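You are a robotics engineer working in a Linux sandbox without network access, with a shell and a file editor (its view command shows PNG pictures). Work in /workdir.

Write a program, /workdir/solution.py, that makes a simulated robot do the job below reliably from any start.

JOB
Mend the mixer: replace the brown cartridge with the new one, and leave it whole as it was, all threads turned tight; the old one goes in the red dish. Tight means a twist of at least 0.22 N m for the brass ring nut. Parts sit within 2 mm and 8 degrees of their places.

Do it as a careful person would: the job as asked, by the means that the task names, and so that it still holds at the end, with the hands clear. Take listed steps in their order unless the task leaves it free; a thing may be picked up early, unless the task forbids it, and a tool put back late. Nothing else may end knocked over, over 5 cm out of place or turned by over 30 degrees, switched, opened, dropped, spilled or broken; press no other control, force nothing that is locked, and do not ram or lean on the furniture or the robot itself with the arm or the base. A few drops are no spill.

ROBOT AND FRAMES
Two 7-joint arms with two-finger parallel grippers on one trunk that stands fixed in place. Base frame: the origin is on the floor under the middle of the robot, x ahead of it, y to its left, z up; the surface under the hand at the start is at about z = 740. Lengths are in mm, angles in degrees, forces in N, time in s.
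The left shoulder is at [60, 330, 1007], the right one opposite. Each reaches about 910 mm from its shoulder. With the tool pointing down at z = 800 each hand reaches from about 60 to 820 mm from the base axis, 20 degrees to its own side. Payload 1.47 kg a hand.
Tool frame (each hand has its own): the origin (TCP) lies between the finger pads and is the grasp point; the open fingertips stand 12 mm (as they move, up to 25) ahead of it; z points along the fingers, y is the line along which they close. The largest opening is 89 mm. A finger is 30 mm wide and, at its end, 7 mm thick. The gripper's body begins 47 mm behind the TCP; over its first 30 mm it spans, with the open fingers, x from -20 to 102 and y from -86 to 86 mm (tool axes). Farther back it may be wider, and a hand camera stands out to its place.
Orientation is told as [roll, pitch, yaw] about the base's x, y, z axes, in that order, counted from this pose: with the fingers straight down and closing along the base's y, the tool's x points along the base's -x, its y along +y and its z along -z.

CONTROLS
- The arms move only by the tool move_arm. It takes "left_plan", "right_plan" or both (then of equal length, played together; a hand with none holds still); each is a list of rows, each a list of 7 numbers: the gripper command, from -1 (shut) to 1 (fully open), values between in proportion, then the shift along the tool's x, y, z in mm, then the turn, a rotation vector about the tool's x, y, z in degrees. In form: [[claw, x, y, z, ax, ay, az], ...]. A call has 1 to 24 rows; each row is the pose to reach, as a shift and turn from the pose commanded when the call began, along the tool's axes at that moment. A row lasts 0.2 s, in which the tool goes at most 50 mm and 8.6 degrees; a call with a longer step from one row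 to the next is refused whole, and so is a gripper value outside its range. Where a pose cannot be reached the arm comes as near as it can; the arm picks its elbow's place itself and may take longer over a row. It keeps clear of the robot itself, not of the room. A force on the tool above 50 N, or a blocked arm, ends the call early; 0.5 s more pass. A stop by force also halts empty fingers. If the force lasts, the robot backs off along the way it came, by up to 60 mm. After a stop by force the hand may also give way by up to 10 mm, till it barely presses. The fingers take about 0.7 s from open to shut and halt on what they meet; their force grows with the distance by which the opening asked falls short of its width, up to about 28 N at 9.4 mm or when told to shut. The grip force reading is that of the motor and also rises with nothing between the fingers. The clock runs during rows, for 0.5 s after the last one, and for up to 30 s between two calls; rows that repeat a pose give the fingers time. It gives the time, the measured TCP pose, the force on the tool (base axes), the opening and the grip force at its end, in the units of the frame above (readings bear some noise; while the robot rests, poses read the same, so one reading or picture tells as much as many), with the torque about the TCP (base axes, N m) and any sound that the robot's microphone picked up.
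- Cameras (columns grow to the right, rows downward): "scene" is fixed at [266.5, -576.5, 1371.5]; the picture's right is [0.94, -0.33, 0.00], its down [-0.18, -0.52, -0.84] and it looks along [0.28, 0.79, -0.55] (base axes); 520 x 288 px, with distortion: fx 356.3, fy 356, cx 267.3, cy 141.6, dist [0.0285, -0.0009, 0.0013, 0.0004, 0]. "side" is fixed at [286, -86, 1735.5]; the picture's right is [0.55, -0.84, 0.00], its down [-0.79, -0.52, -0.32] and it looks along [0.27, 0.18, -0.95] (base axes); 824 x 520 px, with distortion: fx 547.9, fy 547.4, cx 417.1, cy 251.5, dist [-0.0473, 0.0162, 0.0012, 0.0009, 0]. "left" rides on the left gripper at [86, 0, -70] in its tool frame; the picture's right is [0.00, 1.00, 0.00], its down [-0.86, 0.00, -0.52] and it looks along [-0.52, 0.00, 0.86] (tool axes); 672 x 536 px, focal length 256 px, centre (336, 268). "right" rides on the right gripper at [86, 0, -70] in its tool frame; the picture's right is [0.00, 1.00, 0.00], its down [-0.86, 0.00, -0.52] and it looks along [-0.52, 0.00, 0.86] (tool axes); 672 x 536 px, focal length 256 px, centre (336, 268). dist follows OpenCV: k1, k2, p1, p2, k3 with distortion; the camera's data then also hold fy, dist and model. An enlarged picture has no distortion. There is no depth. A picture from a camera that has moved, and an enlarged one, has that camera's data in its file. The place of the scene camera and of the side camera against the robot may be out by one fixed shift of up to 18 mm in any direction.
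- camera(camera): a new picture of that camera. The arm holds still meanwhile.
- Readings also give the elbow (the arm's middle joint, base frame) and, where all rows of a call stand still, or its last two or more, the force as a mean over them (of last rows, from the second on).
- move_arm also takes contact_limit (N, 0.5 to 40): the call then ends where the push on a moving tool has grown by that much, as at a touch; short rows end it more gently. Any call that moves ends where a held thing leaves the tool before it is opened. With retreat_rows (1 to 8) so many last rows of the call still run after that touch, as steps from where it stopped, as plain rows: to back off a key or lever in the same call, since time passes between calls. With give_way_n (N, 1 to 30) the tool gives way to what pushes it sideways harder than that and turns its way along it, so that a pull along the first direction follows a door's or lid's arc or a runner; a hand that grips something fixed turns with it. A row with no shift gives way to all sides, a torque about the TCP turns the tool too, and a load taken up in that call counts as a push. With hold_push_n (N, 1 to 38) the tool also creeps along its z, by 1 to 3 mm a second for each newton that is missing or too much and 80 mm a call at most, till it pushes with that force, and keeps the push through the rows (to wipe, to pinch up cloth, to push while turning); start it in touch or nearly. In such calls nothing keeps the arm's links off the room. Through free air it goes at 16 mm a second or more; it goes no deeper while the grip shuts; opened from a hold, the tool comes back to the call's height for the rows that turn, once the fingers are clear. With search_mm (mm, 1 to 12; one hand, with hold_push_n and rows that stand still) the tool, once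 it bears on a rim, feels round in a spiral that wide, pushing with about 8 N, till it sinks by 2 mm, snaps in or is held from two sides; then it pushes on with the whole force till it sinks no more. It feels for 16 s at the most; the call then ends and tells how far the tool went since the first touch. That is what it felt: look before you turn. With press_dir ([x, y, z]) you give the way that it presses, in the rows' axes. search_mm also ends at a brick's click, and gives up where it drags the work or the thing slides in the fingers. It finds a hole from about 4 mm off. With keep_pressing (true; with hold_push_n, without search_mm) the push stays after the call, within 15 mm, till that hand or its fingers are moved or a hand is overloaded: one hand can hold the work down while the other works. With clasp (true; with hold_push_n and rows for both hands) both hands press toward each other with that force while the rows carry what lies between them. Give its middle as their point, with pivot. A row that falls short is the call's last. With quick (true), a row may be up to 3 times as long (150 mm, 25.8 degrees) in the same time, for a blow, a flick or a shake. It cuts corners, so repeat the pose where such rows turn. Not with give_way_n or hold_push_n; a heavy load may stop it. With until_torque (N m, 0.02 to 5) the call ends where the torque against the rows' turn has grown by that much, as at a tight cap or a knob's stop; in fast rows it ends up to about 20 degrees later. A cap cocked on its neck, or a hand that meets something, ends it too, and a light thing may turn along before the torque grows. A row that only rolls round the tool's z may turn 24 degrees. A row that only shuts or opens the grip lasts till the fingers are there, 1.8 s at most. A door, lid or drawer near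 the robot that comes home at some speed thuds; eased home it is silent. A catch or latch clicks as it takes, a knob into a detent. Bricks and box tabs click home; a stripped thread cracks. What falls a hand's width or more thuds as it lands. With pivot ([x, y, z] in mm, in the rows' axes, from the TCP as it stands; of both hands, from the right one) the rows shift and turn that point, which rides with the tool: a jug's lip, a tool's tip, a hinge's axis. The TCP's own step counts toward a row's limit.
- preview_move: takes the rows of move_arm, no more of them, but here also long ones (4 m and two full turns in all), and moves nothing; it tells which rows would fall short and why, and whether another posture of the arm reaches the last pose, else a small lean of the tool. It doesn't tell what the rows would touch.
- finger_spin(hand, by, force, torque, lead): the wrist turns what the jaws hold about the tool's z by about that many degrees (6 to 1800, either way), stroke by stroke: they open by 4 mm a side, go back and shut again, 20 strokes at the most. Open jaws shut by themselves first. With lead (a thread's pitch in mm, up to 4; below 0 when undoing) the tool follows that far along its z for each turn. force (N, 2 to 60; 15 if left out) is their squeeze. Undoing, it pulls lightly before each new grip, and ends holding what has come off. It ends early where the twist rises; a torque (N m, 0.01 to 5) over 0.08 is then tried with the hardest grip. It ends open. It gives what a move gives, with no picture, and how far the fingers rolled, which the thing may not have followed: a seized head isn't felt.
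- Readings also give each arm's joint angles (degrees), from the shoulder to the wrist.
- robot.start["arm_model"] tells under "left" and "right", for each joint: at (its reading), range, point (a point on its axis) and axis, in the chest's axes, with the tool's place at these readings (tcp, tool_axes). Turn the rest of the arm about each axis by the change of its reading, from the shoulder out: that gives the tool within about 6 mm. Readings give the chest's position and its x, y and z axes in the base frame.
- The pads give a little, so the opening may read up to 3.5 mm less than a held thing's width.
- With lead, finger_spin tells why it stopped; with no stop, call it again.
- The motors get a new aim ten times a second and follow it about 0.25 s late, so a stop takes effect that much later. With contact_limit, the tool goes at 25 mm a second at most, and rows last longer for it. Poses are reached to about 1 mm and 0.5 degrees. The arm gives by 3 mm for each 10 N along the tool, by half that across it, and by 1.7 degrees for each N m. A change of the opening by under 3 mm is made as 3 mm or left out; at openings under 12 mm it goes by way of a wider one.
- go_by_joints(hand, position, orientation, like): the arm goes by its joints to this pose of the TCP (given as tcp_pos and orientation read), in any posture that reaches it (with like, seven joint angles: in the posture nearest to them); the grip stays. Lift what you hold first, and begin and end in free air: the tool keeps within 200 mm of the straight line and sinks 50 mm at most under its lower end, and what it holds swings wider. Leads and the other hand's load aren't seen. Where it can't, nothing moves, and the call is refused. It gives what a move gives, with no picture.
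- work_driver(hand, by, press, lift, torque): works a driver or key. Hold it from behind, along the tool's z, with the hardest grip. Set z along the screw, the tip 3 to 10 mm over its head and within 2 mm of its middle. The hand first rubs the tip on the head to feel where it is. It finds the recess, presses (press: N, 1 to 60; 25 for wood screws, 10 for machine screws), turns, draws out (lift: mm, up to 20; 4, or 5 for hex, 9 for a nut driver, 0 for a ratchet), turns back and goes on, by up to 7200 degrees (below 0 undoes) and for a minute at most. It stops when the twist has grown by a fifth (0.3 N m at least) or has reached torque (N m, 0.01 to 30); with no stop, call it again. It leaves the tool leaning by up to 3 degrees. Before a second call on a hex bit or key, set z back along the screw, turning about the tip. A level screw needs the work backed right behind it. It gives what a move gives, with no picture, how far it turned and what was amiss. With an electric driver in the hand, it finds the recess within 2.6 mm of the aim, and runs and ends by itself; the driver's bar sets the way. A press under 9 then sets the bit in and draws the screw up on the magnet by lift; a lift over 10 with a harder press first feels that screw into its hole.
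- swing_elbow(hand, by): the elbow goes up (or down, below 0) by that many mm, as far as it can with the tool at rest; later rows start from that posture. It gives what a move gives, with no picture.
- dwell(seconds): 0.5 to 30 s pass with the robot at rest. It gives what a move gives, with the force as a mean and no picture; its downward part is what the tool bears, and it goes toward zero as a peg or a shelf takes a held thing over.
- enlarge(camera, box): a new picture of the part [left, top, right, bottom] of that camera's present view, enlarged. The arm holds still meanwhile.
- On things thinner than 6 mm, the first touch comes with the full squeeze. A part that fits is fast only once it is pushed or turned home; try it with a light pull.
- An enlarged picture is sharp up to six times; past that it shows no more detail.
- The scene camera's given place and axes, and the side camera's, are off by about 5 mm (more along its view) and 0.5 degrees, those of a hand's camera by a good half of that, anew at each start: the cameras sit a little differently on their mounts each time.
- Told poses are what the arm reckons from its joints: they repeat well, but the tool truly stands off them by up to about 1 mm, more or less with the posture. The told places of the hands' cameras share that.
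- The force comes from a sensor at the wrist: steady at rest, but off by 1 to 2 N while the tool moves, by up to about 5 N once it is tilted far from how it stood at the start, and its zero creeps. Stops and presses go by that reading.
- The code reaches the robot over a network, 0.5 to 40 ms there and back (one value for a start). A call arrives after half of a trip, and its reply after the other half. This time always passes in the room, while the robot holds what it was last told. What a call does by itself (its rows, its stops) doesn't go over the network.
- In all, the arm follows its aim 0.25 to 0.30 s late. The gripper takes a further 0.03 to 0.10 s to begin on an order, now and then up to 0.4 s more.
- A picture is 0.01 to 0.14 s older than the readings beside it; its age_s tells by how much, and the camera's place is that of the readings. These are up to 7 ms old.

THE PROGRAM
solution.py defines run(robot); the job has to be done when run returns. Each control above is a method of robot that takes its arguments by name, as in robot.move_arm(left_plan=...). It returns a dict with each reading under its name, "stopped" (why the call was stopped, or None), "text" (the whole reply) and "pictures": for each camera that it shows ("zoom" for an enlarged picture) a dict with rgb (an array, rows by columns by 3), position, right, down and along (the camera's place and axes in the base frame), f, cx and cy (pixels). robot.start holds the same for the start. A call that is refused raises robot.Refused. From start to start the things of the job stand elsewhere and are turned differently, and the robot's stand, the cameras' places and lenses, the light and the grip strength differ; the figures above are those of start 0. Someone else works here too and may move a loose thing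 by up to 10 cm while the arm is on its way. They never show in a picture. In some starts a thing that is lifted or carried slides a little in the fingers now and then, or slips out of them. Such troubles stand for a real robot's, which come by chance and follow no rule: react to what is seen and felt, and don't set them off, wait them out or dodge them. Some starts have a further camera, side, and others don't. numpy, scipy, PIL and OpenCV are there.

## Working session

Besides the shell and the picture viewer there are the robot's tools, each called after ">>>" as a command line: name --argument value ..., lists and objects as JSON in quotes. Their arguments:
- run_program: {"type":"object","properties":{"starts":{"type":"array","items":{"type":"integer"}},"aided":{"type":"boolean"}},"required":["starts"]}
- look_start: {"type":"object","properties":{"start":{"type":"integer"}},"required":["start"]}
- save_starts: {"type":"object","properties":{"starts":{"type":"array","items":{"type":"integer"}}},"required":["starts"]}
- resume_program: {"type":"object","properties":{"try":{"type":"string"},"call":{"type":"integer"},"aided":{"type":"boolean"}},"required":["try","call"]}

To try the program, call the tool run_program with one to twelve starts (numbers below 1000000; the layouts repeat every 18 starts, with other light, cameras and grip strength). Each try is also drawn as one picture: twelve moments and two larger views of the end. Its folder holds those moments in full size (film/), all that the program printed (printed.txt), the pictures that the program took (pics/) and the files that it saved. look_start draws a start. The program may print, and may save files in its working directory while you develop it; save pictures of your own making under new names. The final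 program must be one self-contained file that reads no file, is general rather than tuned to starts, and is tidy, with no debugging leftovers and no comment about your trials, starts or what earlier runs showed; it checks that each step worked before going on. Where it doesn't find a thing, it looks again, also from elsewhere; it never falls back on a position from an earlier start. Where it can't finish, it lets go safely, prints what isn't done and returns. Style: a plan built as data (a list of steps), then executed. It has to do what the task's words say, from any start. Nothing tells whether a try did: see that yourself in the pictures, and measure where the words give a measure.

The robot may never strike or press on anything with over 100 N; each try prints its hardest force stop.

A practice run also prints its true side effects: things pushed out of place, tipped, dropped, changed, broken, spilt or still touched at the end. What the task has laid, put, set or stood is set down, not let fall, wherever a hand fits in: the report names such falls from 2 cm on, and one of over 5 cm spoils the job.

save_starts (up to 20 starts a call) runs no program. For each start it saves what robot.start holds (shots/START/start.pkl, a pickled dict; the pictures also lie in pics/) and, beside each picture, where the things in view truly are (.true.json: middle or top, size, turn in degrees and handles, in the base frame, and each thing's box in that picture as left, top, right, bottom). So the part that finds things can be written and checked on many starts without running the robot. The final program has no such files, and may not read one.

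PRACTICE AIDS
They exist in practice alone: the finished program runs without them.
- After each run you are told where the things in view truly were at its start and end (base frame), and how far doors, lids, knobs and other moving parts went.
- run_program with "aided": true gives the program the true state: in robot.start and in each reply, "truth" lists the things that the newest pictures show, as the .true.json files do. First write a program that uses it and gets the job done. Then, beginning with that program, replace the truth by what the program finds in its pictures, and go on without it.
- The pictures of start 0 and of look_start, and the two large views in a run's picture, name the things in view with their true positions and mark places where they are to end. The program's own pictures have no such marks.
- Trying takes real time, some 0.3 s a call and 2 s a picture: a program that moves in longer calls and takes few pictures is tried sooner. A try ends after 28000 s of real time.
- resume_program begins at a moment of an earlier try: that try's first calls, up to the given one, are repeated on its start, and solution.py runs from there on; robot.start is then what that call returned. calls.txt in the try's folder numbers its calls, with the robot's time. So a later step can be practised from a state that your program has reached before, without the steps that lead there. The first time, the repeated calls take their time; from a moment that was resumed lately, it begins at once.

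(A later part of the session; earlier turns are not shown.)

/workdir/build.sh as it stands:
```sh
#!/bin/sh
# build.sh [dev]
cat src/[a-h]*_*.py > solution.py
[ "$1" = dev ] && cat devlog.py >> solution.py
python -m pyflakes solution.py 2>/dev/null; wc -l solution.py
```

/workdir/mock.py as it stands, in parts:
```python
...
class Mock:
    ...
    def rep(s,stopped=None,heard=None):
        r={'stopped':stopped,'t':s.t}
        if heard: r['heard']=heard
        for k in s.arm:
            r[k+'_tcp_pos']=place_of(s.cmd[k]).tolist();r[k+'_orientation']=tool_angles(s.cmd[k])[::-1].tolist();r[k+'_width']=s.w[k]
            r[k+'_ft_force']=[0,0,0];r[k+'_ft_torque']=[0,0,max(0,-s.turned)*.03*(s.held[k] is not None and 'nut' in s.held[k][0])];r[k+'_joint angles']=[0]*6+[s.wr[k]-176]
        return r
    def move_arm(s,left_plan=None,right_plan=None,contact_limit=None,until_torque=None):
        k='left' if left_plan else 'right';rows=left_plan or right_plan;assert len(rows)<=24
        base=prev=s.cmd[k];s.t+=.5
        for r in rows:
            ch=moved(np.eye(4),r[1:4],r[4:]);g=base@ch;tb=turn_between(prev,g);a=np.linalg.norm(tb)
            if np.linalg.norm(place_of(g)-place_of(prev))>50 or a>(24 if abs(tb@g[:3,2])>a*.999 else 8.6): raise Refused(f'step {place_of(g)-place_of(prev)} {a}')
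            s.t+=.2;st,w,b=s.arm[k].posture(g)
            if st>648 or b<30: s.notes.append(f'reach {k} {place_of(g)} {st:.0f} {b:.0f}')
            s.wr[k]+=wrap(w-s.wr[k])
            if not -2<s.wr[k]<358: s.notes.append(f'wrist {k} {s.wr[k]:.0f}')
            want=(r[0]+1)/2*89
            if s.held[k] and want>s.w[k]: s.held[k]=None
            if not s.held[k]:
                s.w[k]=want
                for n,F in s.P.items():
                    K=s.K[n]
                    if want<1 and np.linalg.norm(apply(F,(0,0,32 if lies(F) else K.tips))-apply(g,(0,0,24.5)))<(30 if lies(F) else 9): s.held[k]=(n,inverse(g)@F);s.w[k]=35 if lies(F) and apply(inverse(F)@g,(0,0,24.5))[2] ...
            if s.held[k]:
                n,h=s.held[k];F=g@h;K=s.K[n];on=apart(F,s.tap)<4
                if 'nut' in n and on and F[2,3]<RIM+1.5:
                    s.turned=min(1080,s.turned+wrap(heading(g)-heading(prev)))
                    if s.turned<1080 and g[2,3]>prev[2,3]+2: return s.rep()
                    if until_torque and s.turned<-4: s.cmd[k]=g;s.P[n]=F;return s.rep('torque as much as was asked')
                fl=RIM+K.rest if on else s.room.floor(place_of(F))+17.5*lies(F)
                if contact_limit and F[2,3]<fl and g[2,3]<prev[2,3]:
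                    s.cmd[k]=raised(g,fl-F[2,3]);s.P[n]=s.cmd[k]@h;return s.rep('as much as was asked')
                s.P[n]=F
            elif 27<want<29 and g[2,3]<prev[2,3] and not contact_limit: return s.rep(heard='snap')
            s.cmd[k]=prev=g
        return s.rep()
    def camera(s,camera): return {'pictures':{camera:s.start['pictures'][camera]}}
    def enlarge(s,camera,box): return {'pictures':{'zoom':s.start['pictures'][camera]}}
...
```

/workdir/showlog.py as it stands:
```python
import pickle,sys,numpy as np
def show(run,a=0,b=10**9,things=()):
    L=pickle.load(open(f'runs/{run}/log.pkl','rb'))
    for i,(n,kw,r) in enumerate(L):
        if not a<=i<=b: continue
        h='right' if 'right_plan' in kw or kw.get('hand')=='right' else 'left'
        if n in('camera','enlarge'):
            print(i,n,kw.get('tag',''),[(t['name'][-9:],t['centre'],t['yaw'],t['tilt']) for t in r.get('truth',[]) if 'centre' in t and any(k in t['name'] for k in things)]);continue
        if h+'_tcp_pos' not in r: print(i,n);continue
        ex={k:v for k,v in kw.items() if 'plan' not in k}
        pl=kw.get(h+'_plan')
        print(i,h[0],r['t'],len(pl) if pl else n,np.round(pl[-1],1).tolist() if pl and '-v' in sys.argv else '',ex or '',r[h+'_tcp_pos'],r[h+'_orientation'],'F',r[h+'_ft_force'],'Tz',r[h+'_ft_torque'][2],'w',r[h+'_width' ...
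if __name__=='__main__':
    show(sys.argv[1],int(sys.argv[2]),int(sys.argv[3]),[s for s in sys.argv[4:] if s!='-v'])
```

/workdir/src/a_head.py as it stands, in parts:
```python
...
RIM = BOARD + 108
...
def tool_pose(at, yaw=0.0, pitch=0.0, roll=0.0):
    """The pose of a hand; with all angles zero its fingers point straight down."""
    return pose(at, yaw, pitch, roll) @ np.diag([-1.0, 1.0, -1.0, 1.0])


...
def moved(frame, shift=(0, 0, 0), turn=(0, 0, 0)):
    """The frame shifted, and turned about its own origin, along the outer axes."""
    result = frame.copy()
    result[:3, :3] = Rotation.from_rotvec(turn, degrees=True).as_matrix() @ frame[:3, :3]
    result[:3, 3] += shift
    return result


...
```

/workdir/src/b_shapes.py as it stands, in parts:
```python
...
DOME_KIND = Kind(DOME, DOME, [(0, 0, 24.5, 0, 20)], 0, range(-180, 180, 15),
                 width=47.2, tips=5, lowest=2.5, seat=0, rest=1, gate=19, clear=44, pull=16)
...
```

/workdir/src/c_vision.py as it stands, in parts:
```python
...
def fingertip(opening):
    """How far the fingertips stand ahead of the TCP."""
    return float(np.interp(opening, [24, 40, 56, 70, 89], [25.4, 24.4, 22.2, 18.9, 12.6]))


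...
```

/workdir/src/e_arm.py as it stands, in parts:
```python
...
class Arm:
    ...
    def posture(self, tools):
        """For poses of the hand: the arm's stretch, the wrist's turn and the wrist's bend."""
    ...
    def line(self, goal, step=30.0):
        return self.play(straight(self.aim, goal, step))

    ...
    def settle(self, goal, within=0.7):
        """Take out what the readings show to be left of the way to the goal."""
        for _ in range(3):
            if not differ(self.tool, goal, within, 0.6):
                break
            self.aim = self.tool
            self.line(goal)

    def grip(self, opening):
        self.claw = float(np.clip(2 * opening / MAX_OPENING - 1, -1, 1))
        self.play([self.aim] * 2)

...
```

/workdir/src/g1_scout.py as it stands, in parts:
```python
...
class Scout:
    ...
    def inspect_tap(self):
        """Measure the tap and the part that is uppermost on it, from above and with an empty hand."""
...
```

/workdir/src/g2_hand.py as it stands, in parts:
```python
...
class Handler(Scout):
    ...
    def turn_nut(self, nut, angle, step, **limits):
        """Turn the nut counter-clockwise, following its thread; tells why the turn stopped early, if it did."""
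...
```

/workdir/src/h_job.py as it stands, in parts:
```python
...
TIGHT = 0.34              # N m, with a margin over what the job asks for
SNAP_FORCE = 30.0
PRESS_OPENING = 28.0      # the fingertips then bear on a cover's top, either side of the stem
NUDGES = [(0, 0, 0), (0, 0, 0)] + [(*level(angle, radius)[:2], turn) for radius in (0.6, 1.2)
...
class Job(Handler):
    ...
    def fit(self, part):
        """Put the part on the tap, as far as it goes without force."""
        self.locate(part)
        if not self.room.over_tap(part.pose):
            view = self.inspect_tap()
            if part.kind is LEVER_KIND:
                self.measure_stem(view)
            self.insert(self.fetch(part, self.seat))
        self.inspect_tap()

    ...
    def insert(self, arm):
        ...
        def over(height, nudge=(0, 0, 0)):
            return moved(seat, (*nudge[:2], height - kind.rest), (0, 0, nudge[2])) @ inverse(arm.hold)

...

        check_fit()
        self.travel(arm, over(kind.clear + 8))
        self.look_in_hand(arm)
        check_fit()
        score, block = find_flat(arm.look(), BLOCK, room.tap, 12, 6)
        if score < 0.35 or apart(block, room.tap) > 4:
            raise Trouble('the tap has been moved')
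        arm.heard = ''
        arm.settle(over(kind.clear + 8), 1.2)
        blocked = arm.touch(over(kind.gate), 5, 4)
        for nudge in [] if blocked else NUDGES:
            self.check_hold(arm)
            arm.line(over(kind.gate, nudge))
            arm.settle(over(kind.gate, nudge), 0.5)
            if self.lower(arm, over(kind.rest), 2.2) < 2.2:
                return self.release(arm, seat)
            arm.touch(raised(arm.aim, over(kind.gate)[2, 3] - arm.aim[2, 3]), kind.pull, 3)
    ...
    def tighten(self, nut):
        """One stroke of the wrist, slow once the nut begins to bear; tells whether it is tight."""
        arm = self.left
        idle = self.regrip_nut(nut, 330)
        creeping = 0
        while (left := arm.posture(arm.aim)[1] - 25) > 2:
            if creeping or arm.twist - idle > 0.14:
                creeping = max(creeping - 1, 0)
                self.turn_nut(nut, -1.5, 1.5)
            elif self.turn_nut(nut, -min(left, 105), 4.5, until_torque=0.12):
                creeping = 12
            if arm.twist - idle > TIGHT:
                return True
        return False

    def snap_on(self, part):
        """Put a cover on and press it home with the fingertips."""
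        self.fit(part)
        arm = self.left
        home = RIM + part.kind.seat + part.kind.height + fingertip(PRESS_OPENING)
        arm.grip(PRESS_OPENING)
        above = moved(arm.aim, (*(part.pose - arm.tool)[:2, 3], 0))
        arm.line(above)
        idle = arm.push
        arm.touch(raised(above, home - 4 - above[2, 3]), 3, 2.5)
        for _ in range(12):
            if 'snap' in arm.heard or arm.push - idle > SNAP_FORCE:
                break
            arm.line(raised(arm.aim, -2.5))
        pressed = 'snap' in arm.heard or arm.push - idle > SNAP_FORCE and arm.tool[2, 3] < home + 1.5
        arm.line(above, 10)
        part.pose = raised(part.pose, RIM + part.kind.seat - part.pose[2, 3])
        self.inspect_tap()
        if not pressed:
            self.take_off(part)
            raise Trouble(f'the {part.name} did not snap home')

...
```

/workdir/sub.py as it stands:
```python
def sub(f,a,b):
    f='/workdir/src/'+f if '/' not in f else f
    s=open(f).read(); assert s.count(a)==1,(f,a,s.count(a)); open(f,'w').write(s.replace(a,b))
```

```bash
cd /workdir && grep -n "snap the\|HEARD snap" runs/012_start0/trace.txt runs/012_start17/trace.txt; ls runs/012_start17/film; python showlog.py 012_start0 245 312 | cut -c1-200
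```

```text
runs/012_start0/trace.txt:327: 233  418.6 carry_out(snap the dome on)
runs/012_start0/trace.txt:369: 263  459.3   HEARD snap
runs/012_start0/trace.txt:375: 267  463.2 carry_out(snap the lever on)
runs/012_start0/trace.txt:417: 302  502.4   HEARD snap
runs/012_start17/trace.txt:607: 422  740.3 carry_out(snap the dome on)
runs/012_start17/trace.txt:659: 464  798.1   HEARD snap
runs/012_start17/trace.txt:665: 468  801.6 carry_out(snap the lever on)
runs/012_start17/trace.txt:715: 512  848.8   HEARD snap
runs/012_start17/trace.txt:719: 514  852.0     HEARD snap
00_0s.png
01_28s.png
02_68s.png
03_106s.png
04_163s.png
05_204s.png
06_288s.png
07_363s.png
08_503s.png
09_625s.png
10_815s.png
11_861s.png
245 enlarge  []
246 camera  []
247 l 440.3 9  {'contact_limit': 5} [578.6, 89.8, 904.8] [-0.3, 0.4, 14.8] F [-0.4, -0.2, -0.1] Tz 0.01 w 48.6  
248 l 441.1 1   [578.6, 89.9, 904.7] [-0.3, 0.4, 14.8] F [-0.3, -0.1, -0.2] Tz 0.0 w 48.6  
249 l 443.6 12  {'contact_limit': 3} [578.6, 89.9, 886.8] [-0.3, 0.3, 14.8] F [-0.5, 0.0, 0.6] Tz 0.01 w 48.6 STOP the force on the tool change 
250 l 444.8 2   [578.6, 89.9, 886.8] [-0.3, 0.3, 14.8] F [-0.3, 0.0, 0.1] Tz 0.01 w 68.9  
251 l 445.9 3   [577.9, 90.3, 938.1] [-0.4, 0.3, 14.8] F [-0.6, -0.3, 0.0] Tz -0.01 w 68.9  
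252 l 448.1 8   [578.3, 89.8, 939.6] [0.0, 0.1, -0.1] F [-0.4, 0.0, 0.0] Tz -0.01 w 88.9  
253 camera  []
254 enlarge  []
255 l 450.0 2   [578.4, 89.9, 939.7] [0.0, 0.1, -0.1] F [-0.5, -0.2, 0.1] Tz 0.0 w 27.6  
256 l 450.8 1   [579.3, 89.5, 939.7] [0.0, 0.1, -0.1] F [-0.6, 0.0, 0.1] Tz 0.0 w 27.6  
257 l 454.7 17  {'contact_limit': 3} [579.3, 89.7, 903.6] [0.0, 0.1, -0.1] F [-0.7, 0.1, 0.9] Tz 0.0 w 27.6 STOP the force on the tool change 
258 l 455.5 1   [579.5, 89.7, 903.5] [-0.1, 0.0, -0.1] F [-1.5, 0.3, 3.0] Tz 0.0 w 27.6  
259 l 456.2 1   [579.4, 89.6, 903.3] [-0.1, -0.1, -0.1] F [-2.0, 0.6, 7.1] Tz 0.0 w 27.6  
260 l 457.0 1   [579.5, 89.6, 903.2] [-0.1, -0.1, -0.1] F [-3.1, 1.2, 9.9] Tz 0.0 w 28.0  
261 l 457.8 1   [579.8, 89.5, 903.0] [-0.1, -0.2, -0.1] F [-5.2, 1.9, 14.3] Tz 0.0 w 28.3  
262 l 458.5 1   [580.0, 89.4, 902.7] [-0.1, -0.2, -0.1] F [-6.4, 2.6, 17.4] Tz 0.0 w 28.7  
263 l 459.3 1   [579.7, 89.3, 902.2] [0.1, -0.2, 0.0] F [-9.3, 3.6, 20.5] Tz 0.03 w 28.7  snap
264 l 461.2 6   [578.7, 89.9, 940.3] [-0.1, 0.1, 0.3] F [-0.2, -0.2, 0.0] Tz 0.01 w 27.6  
265 l 463.2 4   [578.5, 90.2, 939.7] [0.0, 0.1, 0.4] F [-0.6, -0.1, -0.1] Tz -0.01 w 88.9  
266 camera  []
267 enlarge  []
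268 l 464.9 4   [578.5, 90.2, 939.7] [0.0, 0.1, 0.4] F [-0.6, 0.0, -0.1] Tz -0.01 w 88.9  
269 camera  []
270 enlarge  []
271 l 468.7 13   [580.3, 263.9, 812.1] [0.0, 0.1, 31.3] F [-0.3, 0.1, 0.4] Tz 0.0 w 66.8  
272 enlarge  []
273 l 469.9 1   [582.7, 263.1, 813.8] [-0.1, 0.0, 30.8] F [-0.6, 0.2, 0.0] Tz -0.01 w 66.8  
274 l 470.7 1   [581.5, 263.4, 812.2] [-0.1, 0.0, 30.8] F [-0.2, -0.2, -0.1] Tz 0.0 w 66.8  
275 l 472.9 8  {'contact_limit': 5} [580.6, 263.5, 776.6] [-0.1, 0.1, 30.8] F [-0.4, 0.1, 0.0] Tz 0.0 w 66.8  
276 enlarge  []
277 l 474.1 1   [582.2, 263.0, 777.5] [0.3, -0.4, 31.3] F [-0.6, 0.0, -0.1] Tz -0.01 w 66.8  
278 l 475.5 2   [582.2, 263.1, 777.6] [0.3, -0.3, 31.3] F [-0.1, 0.1, 0.3] Tz -0.01 w 44.8  
279 l 477.9 9  {'contact_limit': 16} [582.1, 263.4, 812.3] [0.3, -0.4, 31.3] F [-0.4, 0.0, -1.1] Tz -0.02 w 44.8  
280 enlarge  []
281 l 482.5 16   [578.8, 88.9, 937.2] [0.8, 0.3, 15.4] F [-0.5, -0.1, -1.4] Tz 0.0 w 44.8  
282 enlarge  []
283 camera  []
284 l 484.3 1   [579.0, 89.6, 937.8] [0.8, 0.3, 14.9] F [-0.4, -0.2, -1.0] Tz -0.01 w 44.8  
285 l 485.7 4  {'contact_limit': 5} [578.7, 89.8, 921.1] [0.8, 0.3, 14.9] F [-0.7, -0.1, -0.8] Tz 0.0 w 44.8  
286 l 486.4 1   [578.8, 89.8, 921.4] [0.8, 0.3, 14.9] F [-0.6, -0.1, -0.9] Tz 0.0 w 44.8  
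287 l 487.2 1   [578.8, 89.6, 922.1] [0.1, 0.2, 14.9] F [-0.3, 0.0, -1.0] Tz 0.0 w 44.8  
288 l 489.2 10  {'contact_limit': 3} [578.8, 90.4, 907.9] [0.1, 0.1, 14.9] F [-0.2, 1.1, 0.6] Tz 0.0 w 44.8 STOP the force on the tool change 
289 l 490.4 2   [578.7, 89.8, 908.2] [0.1, 0.1, 14.9] F [-0.5, 0.2, 0.2] Tz 0.0 w 66.8  
290 l 491.4 2   [578.6, 90.3, 940.1] [0.1, 0.1, 14.9] F [-0.3, 0.3, 0.0] Tz -0.01 w 66.8  
291 l 493.6 8   [578.4, 90.0, 939.7] [0.2, 0.2, 0.4] F [-0.6, 0.1, 0.1] Tz 0.0 w 88.9  
292 camera  []
293 enlarge  []
294 l 495.4 2   [578.4, 90.1, 939.8] [0.1, 0.2, 0.4] F [-0.6, 0.1, 0.0] Tz 0.0 w 27.6  
295 l 496.1 1   [578.4, 90.2, 939.8] [0.2, 0.2, 0.4] F [-0.5, 0.2, 0.1] Tz 0.0 w 27.6  
296 l 497.8 6  {'contact_limit': 3} [578.4, 89.8, 930.6] [0.1, 0.2, 0.4] F [-0.8, 0.2, 1.3] Tz 0.0 w 27.6 STOP the force on the tool change 
297 l 498.6 1   [578.7, 89.8, 930.4] [0.0, 0.1, 0.4] F [-2.3, 0.5, 4.9] Tz 0.0 w 27.6  
298 l 499.3 1   [578.8, 89.8, 930.3] [0.0, 0.1, 0.3] F [-3.7, 0.4, 8.0] Tz 0.0 w 27.6  
299 l 500.1 1   [578.9, 89.7, 930.2] [0.1, 0.1, 0.4] F [-4.8, 1.9, 10.9] Tz -0.01 w 28.0  
300 l 500.9 1   [579.1, 89.6, 930.2] [0.0, 0.1, 0.3] F [-7.0, 1.7, 15.1] Tz 0.0 w 28.3  
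301 l 501.6 1   [579.1, 89.6, 930.1] [0.0, -0.1, 0.3] F [-6.7, 1.8, 17.7] Tz 0.0 w 28.3  
302 l 502.4 1   [578.5, 89.4, 929.2] [0.0, -0.1, 0.4] F [-10.1, 2.6, 20.2] Tz 0.03 w 28.3  snap
303 l 503.6 3   [578.9, 90.5, 940.1] [0.1, 0.0, -0.1] F [-0.7, 0.2, 0.1] Tz 0.0 w 27.6  
304 l 505.8 8   [578.9, 91.0, 939.9] [0.1, 0.0, -0.1] F [-0.5, 0.2, 0.2] Tz 0.0 w 88.5  
305 camera  []
306 enlarge  []
307 l 509.2 12   [523.0, -123.6, 958.6] [0.1, 0.1, -14.4] F [-0.5, 0.1, 0.0] Tz -0.01 w 88.5  
308 camera  []
309 enlarge  []
310 l 514.6 21   [331.0, 331.9, 1096.4] [0.0, -0.2, 29.7] F [-0.6, 0.1, 0.2] Tz 0.0 w 88.5  
311 r 515.4 1   [330.3, -330.0, 1097.2] [0.1, 0.1, -30.0] F [-0.9, 0.4, 0.2] Tz -0.01 w 88.9  
```

```bash
cd /workdir && cat sub.py && python - <<'E'
from sub import sub
sub('h_job.py', """        creeping = 0
        while (left := arm.posture(arm.aim)[1] - 25) > 2:
            if creeping or arm.twist - idle > 0.14:
                creeping = max(creeping - 1, 0)
                self.turn_nut(nut, -1.5, 1.5)
            elif self.turn_nut(nut, -min(left, 105), 4.5, until_torque=0.12):
                creeping = 12
            if arm.twist - idle > TIGHT:
                return True
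        return False
""", """        creeping, twists = 0, [0.0] * 8
        while (left := arm.posture(arm.aim)[1] - 25) > 2:
            if creeping or max(twists[-3:]) > 0.14:
                creeping = max(creeping - 1, 0)
                self.turn_nut(nut, -1.5, 1.5)
            elif self.turn_nut(nut, -min(left, 105), 4.5, until_torque=0.12):
                creeping = 12
            twists.append(arm.twist - idle)
            if np.mean(twists[-3:]) > TIGHT or np.mean(twists[-8:]) > TIGHT - 0.06:
                return True
        return False
""")
sub('h_job.py', """        self.fit(part)
        arm = self.left
        home = RIM + part.kind.seat + part.kind.height + fingertip(PRESS_OPENING)
        arm.grip(PRESS_OPENING)
        above = moved(arm.aim, (*(part.pose - arm.tool)[:2, 3], 0))
        arm.line(above)
        idle = arm.push
""", """        self.fit(part)
        arm = self.left
        arm.grip(PAST_STEM if part.kind is DOME_KIND else 0)
        home = RIM + part.kind.seat + part.kind.height + fingertip(arm.opening)
        above = moved(arm.aim, (*(part.pose - arm.tool)[:2, 3], 0))
        arm.line(above)
        idle, arm.heard = arm.push, ''
""")
sub('h_job.py', """        self.inspect_tap()
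        if not pressed:
""", """        self.inspect_tap()
        if not pressed or arm.heard.rfind('pop') > arm.heard.rfind('snap'):
""")
sub('h_job.py', "PRESS_OPENING = 28.0      # the fingertips then bear on a cover's top, either side of the stem", "PAST_STEM = 28.0          # at this opening the fingertips bear on the dome, either side of the stem")
sub('h_job.py', """        arm.heard = ''
        arm.settle(over(kind.clear + 8), 1.2)""", """        arm.settle(over(kind.clear + 8), 1.2)""")
E
python - <<'E'
import re
s=open('/workdir/mock.py').read()
s=s.replace("    def camera(s,camera)","""    def go_by_joints(s,hand,position,orientation,like):
        s.cmd[hand]=tool_pose(position,*orientation[::-1]);s.wr[hand]=30;return s.rep()
    def camera(s,camera)""")
s=s.replace("elif 27<want<29 and g[2,3]<prev[2,3] and not contact_limit","elif want<29 and g[2,3]<prev[2,3] and not contact_limit")
open('/workdir/mock.py','w').write(s)
E
./build.sh dev && timeout 500 python mock.py 0 4 8
```

```text
def sub(f,a,b):
    f='/workdir/src/'+f if '/' not in f else f
    s=open(f).read(); assert s.count(a)==1,(f,a,s.count(a)); open(f,'w').write(s.replace(a,b))
1698 solution.py
The mixer is mended and the old cartridge is in the dish.
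0 t 403 cpu 4 picks 6 []
The mixer is mended and the old cartridge is in the dish.
4 t 487 cpu 7 picks 8 []
The mixer is mended and the old cartridge is in the dish.
8 t 481 cpu 9 picks 8 []
```

>>> run_program --starts '[22,26,32,19]'

```text
start 22: the program ran to its end; ended at 59 s after 26 calls; force stops 0; side effects: none; picture: runs/014_start22/film.png
truly, at the start (base frame, mm): new cartridge middle [822.0, 1.0, 757.0], turned 89.0 degrees; chrome dome cover middle [677.0, 140.0, 867.0], turned -90.0 degrees; chrome mixer lever middle [646.0, 140.0, 891.0], turned -90.0 degrees; red dish top [714.0, -78.0, 753.0], turned 81.0 degrees
truly, at the end (base frame, mm): new cartridge middle [822.0, 1.0, 757.0], turned 89.0 degrees; chrome dome cover middle [677.0, 140.0, 867.0], turned -90.0 degrees; chrome mixer lever middle [646.0, 140.0, 891.0], turned -90.0 degrees; red dish top [714.0, -78.0, 753.0], turned 81.0 degrees
stand the new cartridge ready: no hand can get at the new cartridge
stand the new cartridge ready: no hand can get at the new cartridge
stand the new cartridge ready: no hand can get at the new cartridge
stand the new cartridge ready: no hand can get at the new cartridge
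stand the new cartridge ready: no hand can get at the new cartridge
stand the new cartridge ready: no hand can get at the new cartridge
Not done: stand the new cartridge ready; pull off the lever; pull off the dome; unscrew the ring nut; put the old cartridge in the dish; set the new cartridge in; screw the ring nut tight; snap the dome on; snap the lever on; see that the old cartridge is in the dish.

start 26: the program ran to its end; ended at 589 s after 349 calls; force stops 0; side effects: none; picture: runs/014_start26/film.png
truly, at the start (base frame, mm): new cartridge middle [681.0, -17.0, 757.0], turned 95.0 degrees; chrome dome cover middle [527.0, 190.0, 867.0], turned -90.0 degrees; chrome mixer lever middle [496.0, 190.0, 891.0], turned -90.0 degrees; red dish top [475.0, -22.0, 753.0], turned -90.0 degrees; mixer tap body middle [503.0, 190.0, 803.0], turned -90.0 degrees; red dish middle [475.0, -22.0, 760.0], turned -90.0 degrees; blue work board middle [505.0, 190.0, 744.0], turned -90.0 degrees
truly, at the end (base frame, mm): new cartridge middle [527.0, 190.0, 857.0], turned -91.0 degrees; chrome dome cover middle [528.0, 190.0, 867.0], turned -91.0 degrees; chrome mixer lever middle [496.0, 190.0, 891.0], turned -91.0 degrees; brown cartridge middle [475.0, -24.0, 791.0], turned -108.0 degrees; red dish top [475.0, -22.0, 753.0], turned -90.0 degrees; yellow duster middle [520.0, -557.0, 979.0], its own corners [[513.0, -457.0, 892.0], [506.0, -651.0, 898.0], [537.0, -646.0, 898.0], [522.0, -457.0, 905.0]], 8% lying open; mixer tap body middle [504.0, 190.0, 803.0], turned -90.0 degrees; blue work board middle [505.0, 190.0, 744.0], turned -90.0 degrees
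The mixer is mended and the old cartridge is in the dish.

start 32: the program ran to its end; ended at 715 s after 426 calls; force stops 0; side effects: none; picture: runs/014_start32/film.png
truly, at the start (base frame, mm): new cartridge middle [755.0, -84.0, 778.0], turned 111.0 degrees; chrome dome cover middle [627.0, 90.0, 867.0], turned -90.0 degrees; chrome mixer lever middle [596.0, 90.0, 891.0], turned -90.0 degrees; red dish top [575.0, -122.0, 753.0], turned -90.0 degrees; mixer tap body middle [603.0, 90.0, 803.0], turned -90.0 degrees; blue work board middle [605.0, 90.0, 744.0], turned -90.0 degrees; red dish middle [575.0, -122.0, 760.0], turned -90.0 degrees
truly, at the end (base frame, mm): new cartridge middle [626.0, 90.0, 857.0], turned -90.0 degrees; chrome dome cover middle [627.0, 90.0, 867.0], turned -91.0 degrees; chrome mixer lever middle [596.0, 90.0, 891.0], turned -91.0 degrees; brown cartridge middle [576.0, -121.0, 791.0], turned -118.0 degrees; red dish top [575.0, -122.0, 753.0], turned -90.0 degrees
snap the lever on: the tap has been moved
snap the lever on: the tap has been moved
snap the lever on: the tap has been moved
snap the lever on: the tap has been moved
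The mixer is mended and the old cartridge is in the dish.

start 19: the program ran to its end; ended at 710 s after 420 calls; force stops 0; side effects: none; picture: runs/014_start19/film.png
truly, at the start (base frame, mm): new cartridge middle [746.0, -115.0, 787.0], turned 121.0 degrees; chrome dome cover middle [677.0, 40.0, 867.0], turned -90.0 degrees; chrome mixer lever middle [646.0, 40.0, 891.0], turned -90.0 degrees; red dish top [625.0, -172.0, 753.0], turned -90.0 degrees
truly, at the end (base frame, mm): new cartridge middle [676.0, 40.0, 857.0], turned -90.0 degrees; brass ring nut middle [677.0, 40.0, 860.0], turned -106.0 degrees; chrome dome cover middle [677.0, 40.0, 867.0], turned -90.0 degrees; chrome mixer lever middle [656.0, 183.0, 762.0], turned -75.0 degrees; brown cartridge middle [624.0, -172.0, 791.0], turned 1.0 degrees; red dish top [625.0, -172.0, 753.0], turned -90.0 degrees
snap the lever on: the lever has slid too far in the fingers
snap the lever on: the lever has slid too far in the fingers
snap the lever on: the lever has slid too far in the fingers
snap the lever on: the lever has slid too far in the fingers
snap the lever on: the lever has slid too far in the fingers
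snap the lever on: the lever has slid too far in the fingers
Not done: snap the lever on; see that the old cartridge is in the dish.
```

```bash
cd /workdir && cut -c1-200 runs/014_start22/trace.txt | head -n 70
```

```text
   0    0.0 carry_out(find the tap)
   0    0.0   find_flat(BOARD_TOP, P[652.1, 137.1, 749.0, 180.0, 0.0], 180, 9) -> (0.80, P[654.6, 136.1, 749.0, -180.0, 0.0])
   0    0.0   find_board() -> (0.80, P[654.6, 136.1, 749.0, -180.0, 0.0])
   0    0.0   find_flat(BOARD_TOP, P[652.4, 138.3, 749.0, 180.0, 0.0], 180, 9) -> (0.77, P[655.4, 141.0, 749.0, -180.0, 0.0])
   0    0.0   find_board() -> (0.77, P[655.4, 141.0, 749.0, -180.0, 0.0])
   3   11.3   travel(left, T[676.6, 136.1, 959.0, 12.5, 0.0, 0.0], 89.00) -> None at T[676.1, 135.7, 958.8, 12.4, 0.0, 0.1] w 88.8 F [0.0, 0.0, -0.4] tw 0.00 
   4   11.3   find_flat(BLOCK, P[676.6, 136.1, 857.0, -180.0, 0.0], 120, 24) -> (0.87, P[678.8, 138.9, 857.0, 179.8, 0.0])
   4   11.3 carry_out(measure how the camera sits)
   5   13.6   travel(left, T[678.8, 138.9, 940.0, 7.8, 0.0, 0.0], 89.00) -> None at T[678.1, 138.6, 940.1, 7.9, 0.0, 0.1] w 88.8 F [0.3, -0.2, -0.3] tw 0.00 
   6   13.6   fit_mount(list1, [[668.8, 143.9, 904.2], [668.8, 133.9, 904.2]]) -> (P[86.0, -0.0, -70.0, 90.0, 31.2], [-0.1, 1.0], 0.00)
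   7   18.3   travel(left, T[678.7, 139.9, 940.0, 97.9, 0.0, 0.0], 89.00) -> None at T[678.4, 140.2, 940.4, 97.7, 0.1, 0.1] w 88.8 F [0.2, -0.2, -0.2] tw 0.00 
   8   18.3   fit_mount(list2, [[668.7, 144.9, 904.2], [668.7, 134.9, 904.2]]) -> (P[86.7, 0.2, -69.4, 90.0, 31.1], [-1.3, 0.0], 0.30)
   9   22.7   travel(left, T[677.4, 139.9, 940.0, -172.1, 0.0, 0.0], 89.00) -> None at T[676.7, 139.9, 940.4, -172.0, -0.1, 0.1] w 88.8 F [-0.1, 0.2, 0.0] tw -0.01 
  10   22.7   fit_mount(list3, [[667.4, 144.9, 904.2], [667.4, 134.9, 904.2]]) -> (P[86.7, 0.1, -69.5, 90.0, 31.1], [0.0, -0.1], 0.48)
  11   27.1   travel(left, T[677.4, 139.8, 940.0, -82.1, 0.0, 0.0], 89.00) -> None at T[676.8, 140.2, 939.9, -82.2, -0.1, 0.1] w 88.8 F [0.2, -0.2, -0.1] tw -0.01 
  12   27.1   fit_mount(list4, [[667.5, 144.8, 904.2], [667.4, 134.8, 904.2]]) -> (P[86.7, 0.1, -69.5, 90.0, 31.1], [0.0, -0.0], 0.48)
  13   32.5   travel(left, T[617.4, 179.8, 980.0, -170.1, 0.0, 0.0], 89.00) -> None at T[617.0, 180.0, 980.4, -170.2, 0.2, 0.0] w 88.8 F [0.2, 0.1, -0.2] tw 0.00 
  14   32.5   fit_mount(list5, [[667.5, 144.8, 904.2], [667.4, 134.8, 904.2]]) -> (P[88.0, 0.1, -71.1, 90.0, 31.1], [-0.2, -0.0], 0.81)
  15   37.5   travel(left, T[617.3, 179.8, 980.0, 99.9, 0.0, 0.0], 89.00) -> None at T[617.0, 179.9, 980.2, 99.8, -0.1, -0.2] w 88.8 F [0.2, -0.1, -0.2] tw -0.01 
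  16   37.5   fit_mount(list6, [[667.3, 144.8, 904.2], [667.3, 134.8, 904.2]]) -> (P[87.9, -0.1, -71.0, 90.0, 31.0], [0.0, -0.0], 0.75)
  16   37.5 carry_out(find the red dish)
  17   43.3   travel(left, T[673.6, -7.6, 957.2, 1.4, -6.9, -4.0], 89.00) -> None at T[672.8, -7.0, 956.9, 1.3, -6.8, -3.7] w 88.8 F [0.2, -0.1, 0.1] tw -0.01 
  18   43.3   find_flat(DISH, P[713.6, -80.1, 749.0, 171.6, 0.0], 48, 90) -> (0.84, P[711.7, -80.1, 749.0, 171.7, 0.0])
  18   43.3   find_dish(P[654.6, 136.1, 749.0, -180.0, 0.0]) -> (0.84, P[711.7, -80.1, 749.0, 171.7, 0.0])
  18   43.3 carry_out(stand the new cartridge ready)
  18   43.3   locate(new cartridge)
  19   44.5     travel(left, T[673.6, -7.6, 957.2, 1.4, -6.9, -4.0], 89.00) -> None at T[672.7, -7.1, 957.2, 1.3, -6.8, -3.7] w 88.8 F [0.2, 0.0, 0.0] tw -0.01 
  20   44.5     candidates(new cartridge, P[696.7, -20.3, 769.0, 179.8, 0.0], 120) -> list4
  21   44.5     find_part(new cartridge, P[780.7, -0.3, 757.5, 0.0, 90.0]) -> (0.70, P[783.5, 1.8, 757.3, -1.3, 90.1])
  22   44.5     find_part(new cartridge, P[796.7, -0.3, 740.0, 179.8, 0.0]) -> (0.29, P[800.3, 1.6, 740.0, -71.5, 0.0])
  23   44.5     find_part(new cartridge, P[776.7, -0.3, 740.0, 179.8, 0.0]) -> (0.19, P[780.1, 2.4, 740.0, 100.2, 0.0])
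  24   44.5     find_part(new cartridge, P[764.7, -0.3, 749.0, 179.8, 0.0]) -> (0.23, P[770.8, 2.7, 749.0, 95.7, 0.0])
  24   44.5   choose(new cartridge, list1) -> None
  24   44.5   parking(new cartridge) -> list288
  24   44.5   choose(new cartridge, list288) -> None
  24   44.5   turning_places(new cartridge) -> list39
  24   44.5   choose(new cartridge, list39) -> None
  24   44.5   locate(new cartridge)
  24   44.5   choose(new cartridge, list1) -> None
  24   44.5   parking(new cartridge) -> list288
  24   44.5   choose(new cartridge, list288) -> None
  24   44.5   turning_places(new cartridge) -> list39
  24   44.5   choose(new cartridge, list39) -> None
  24   44.5   locate(new cartridge)
  24   44.5   choose(new cartridge, list1) -> None
  24   44.5   parking(new cartridge) -> list288
  24   44.5   choose(new cartridge, list288) -> None
  24   44.5   turning_places(new cartridge) -> list39
  24   44.5   choose(new cartridge, list39) -> None
  24   44.5   locate(new cartridge)
  24   44.5   choose(new cartridge, list1) -> None
  24   44.5   parking(new cartridge) -> list288
  24   44.5   choose(new cartridge, list288) -> None
  24   44.5   turning_places(new cartridge) -> list39
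  24   44.5   choose(new cartridge, list39) -> None
  24   44.5   locate(new cartridge)
  24   44.5   choose(new cartridge, list1) -> None
  24   44.5   parking(new cartridge) -> list288
  24   44.5   choose(new cartridge, list288) -> None
  24   44.5   turning_places(new cartridge) -> list39
  24   44.5   choose(new cartridge, list39) -> None
  24   44.5   locate(new cartridge)
  24   44.5   choose(new cartridge, list1) -> None
  24   44.5   parking(new cartridge) -> list288
  24   44.5   choose(new cartridge, list288) -> None
  24   44.5   turning_places(new cartridge) -> list39
  24   44.5   choose(new cartridge, list39) -> None
  24   44.5 = carry_out -> 
  24   44.5 carry_out(take the hands away)
  25   57.7   travel(left, T[329.9, 330.1, 1097.0, 30.0, 0.0, 0.0], 89.00) -> None at T[329.4, 330.5, 1097.0, 30.1, 0.1, 0.1] w 88.8 F [-0.2, 0.3, -0.3] tw 0.00 
```

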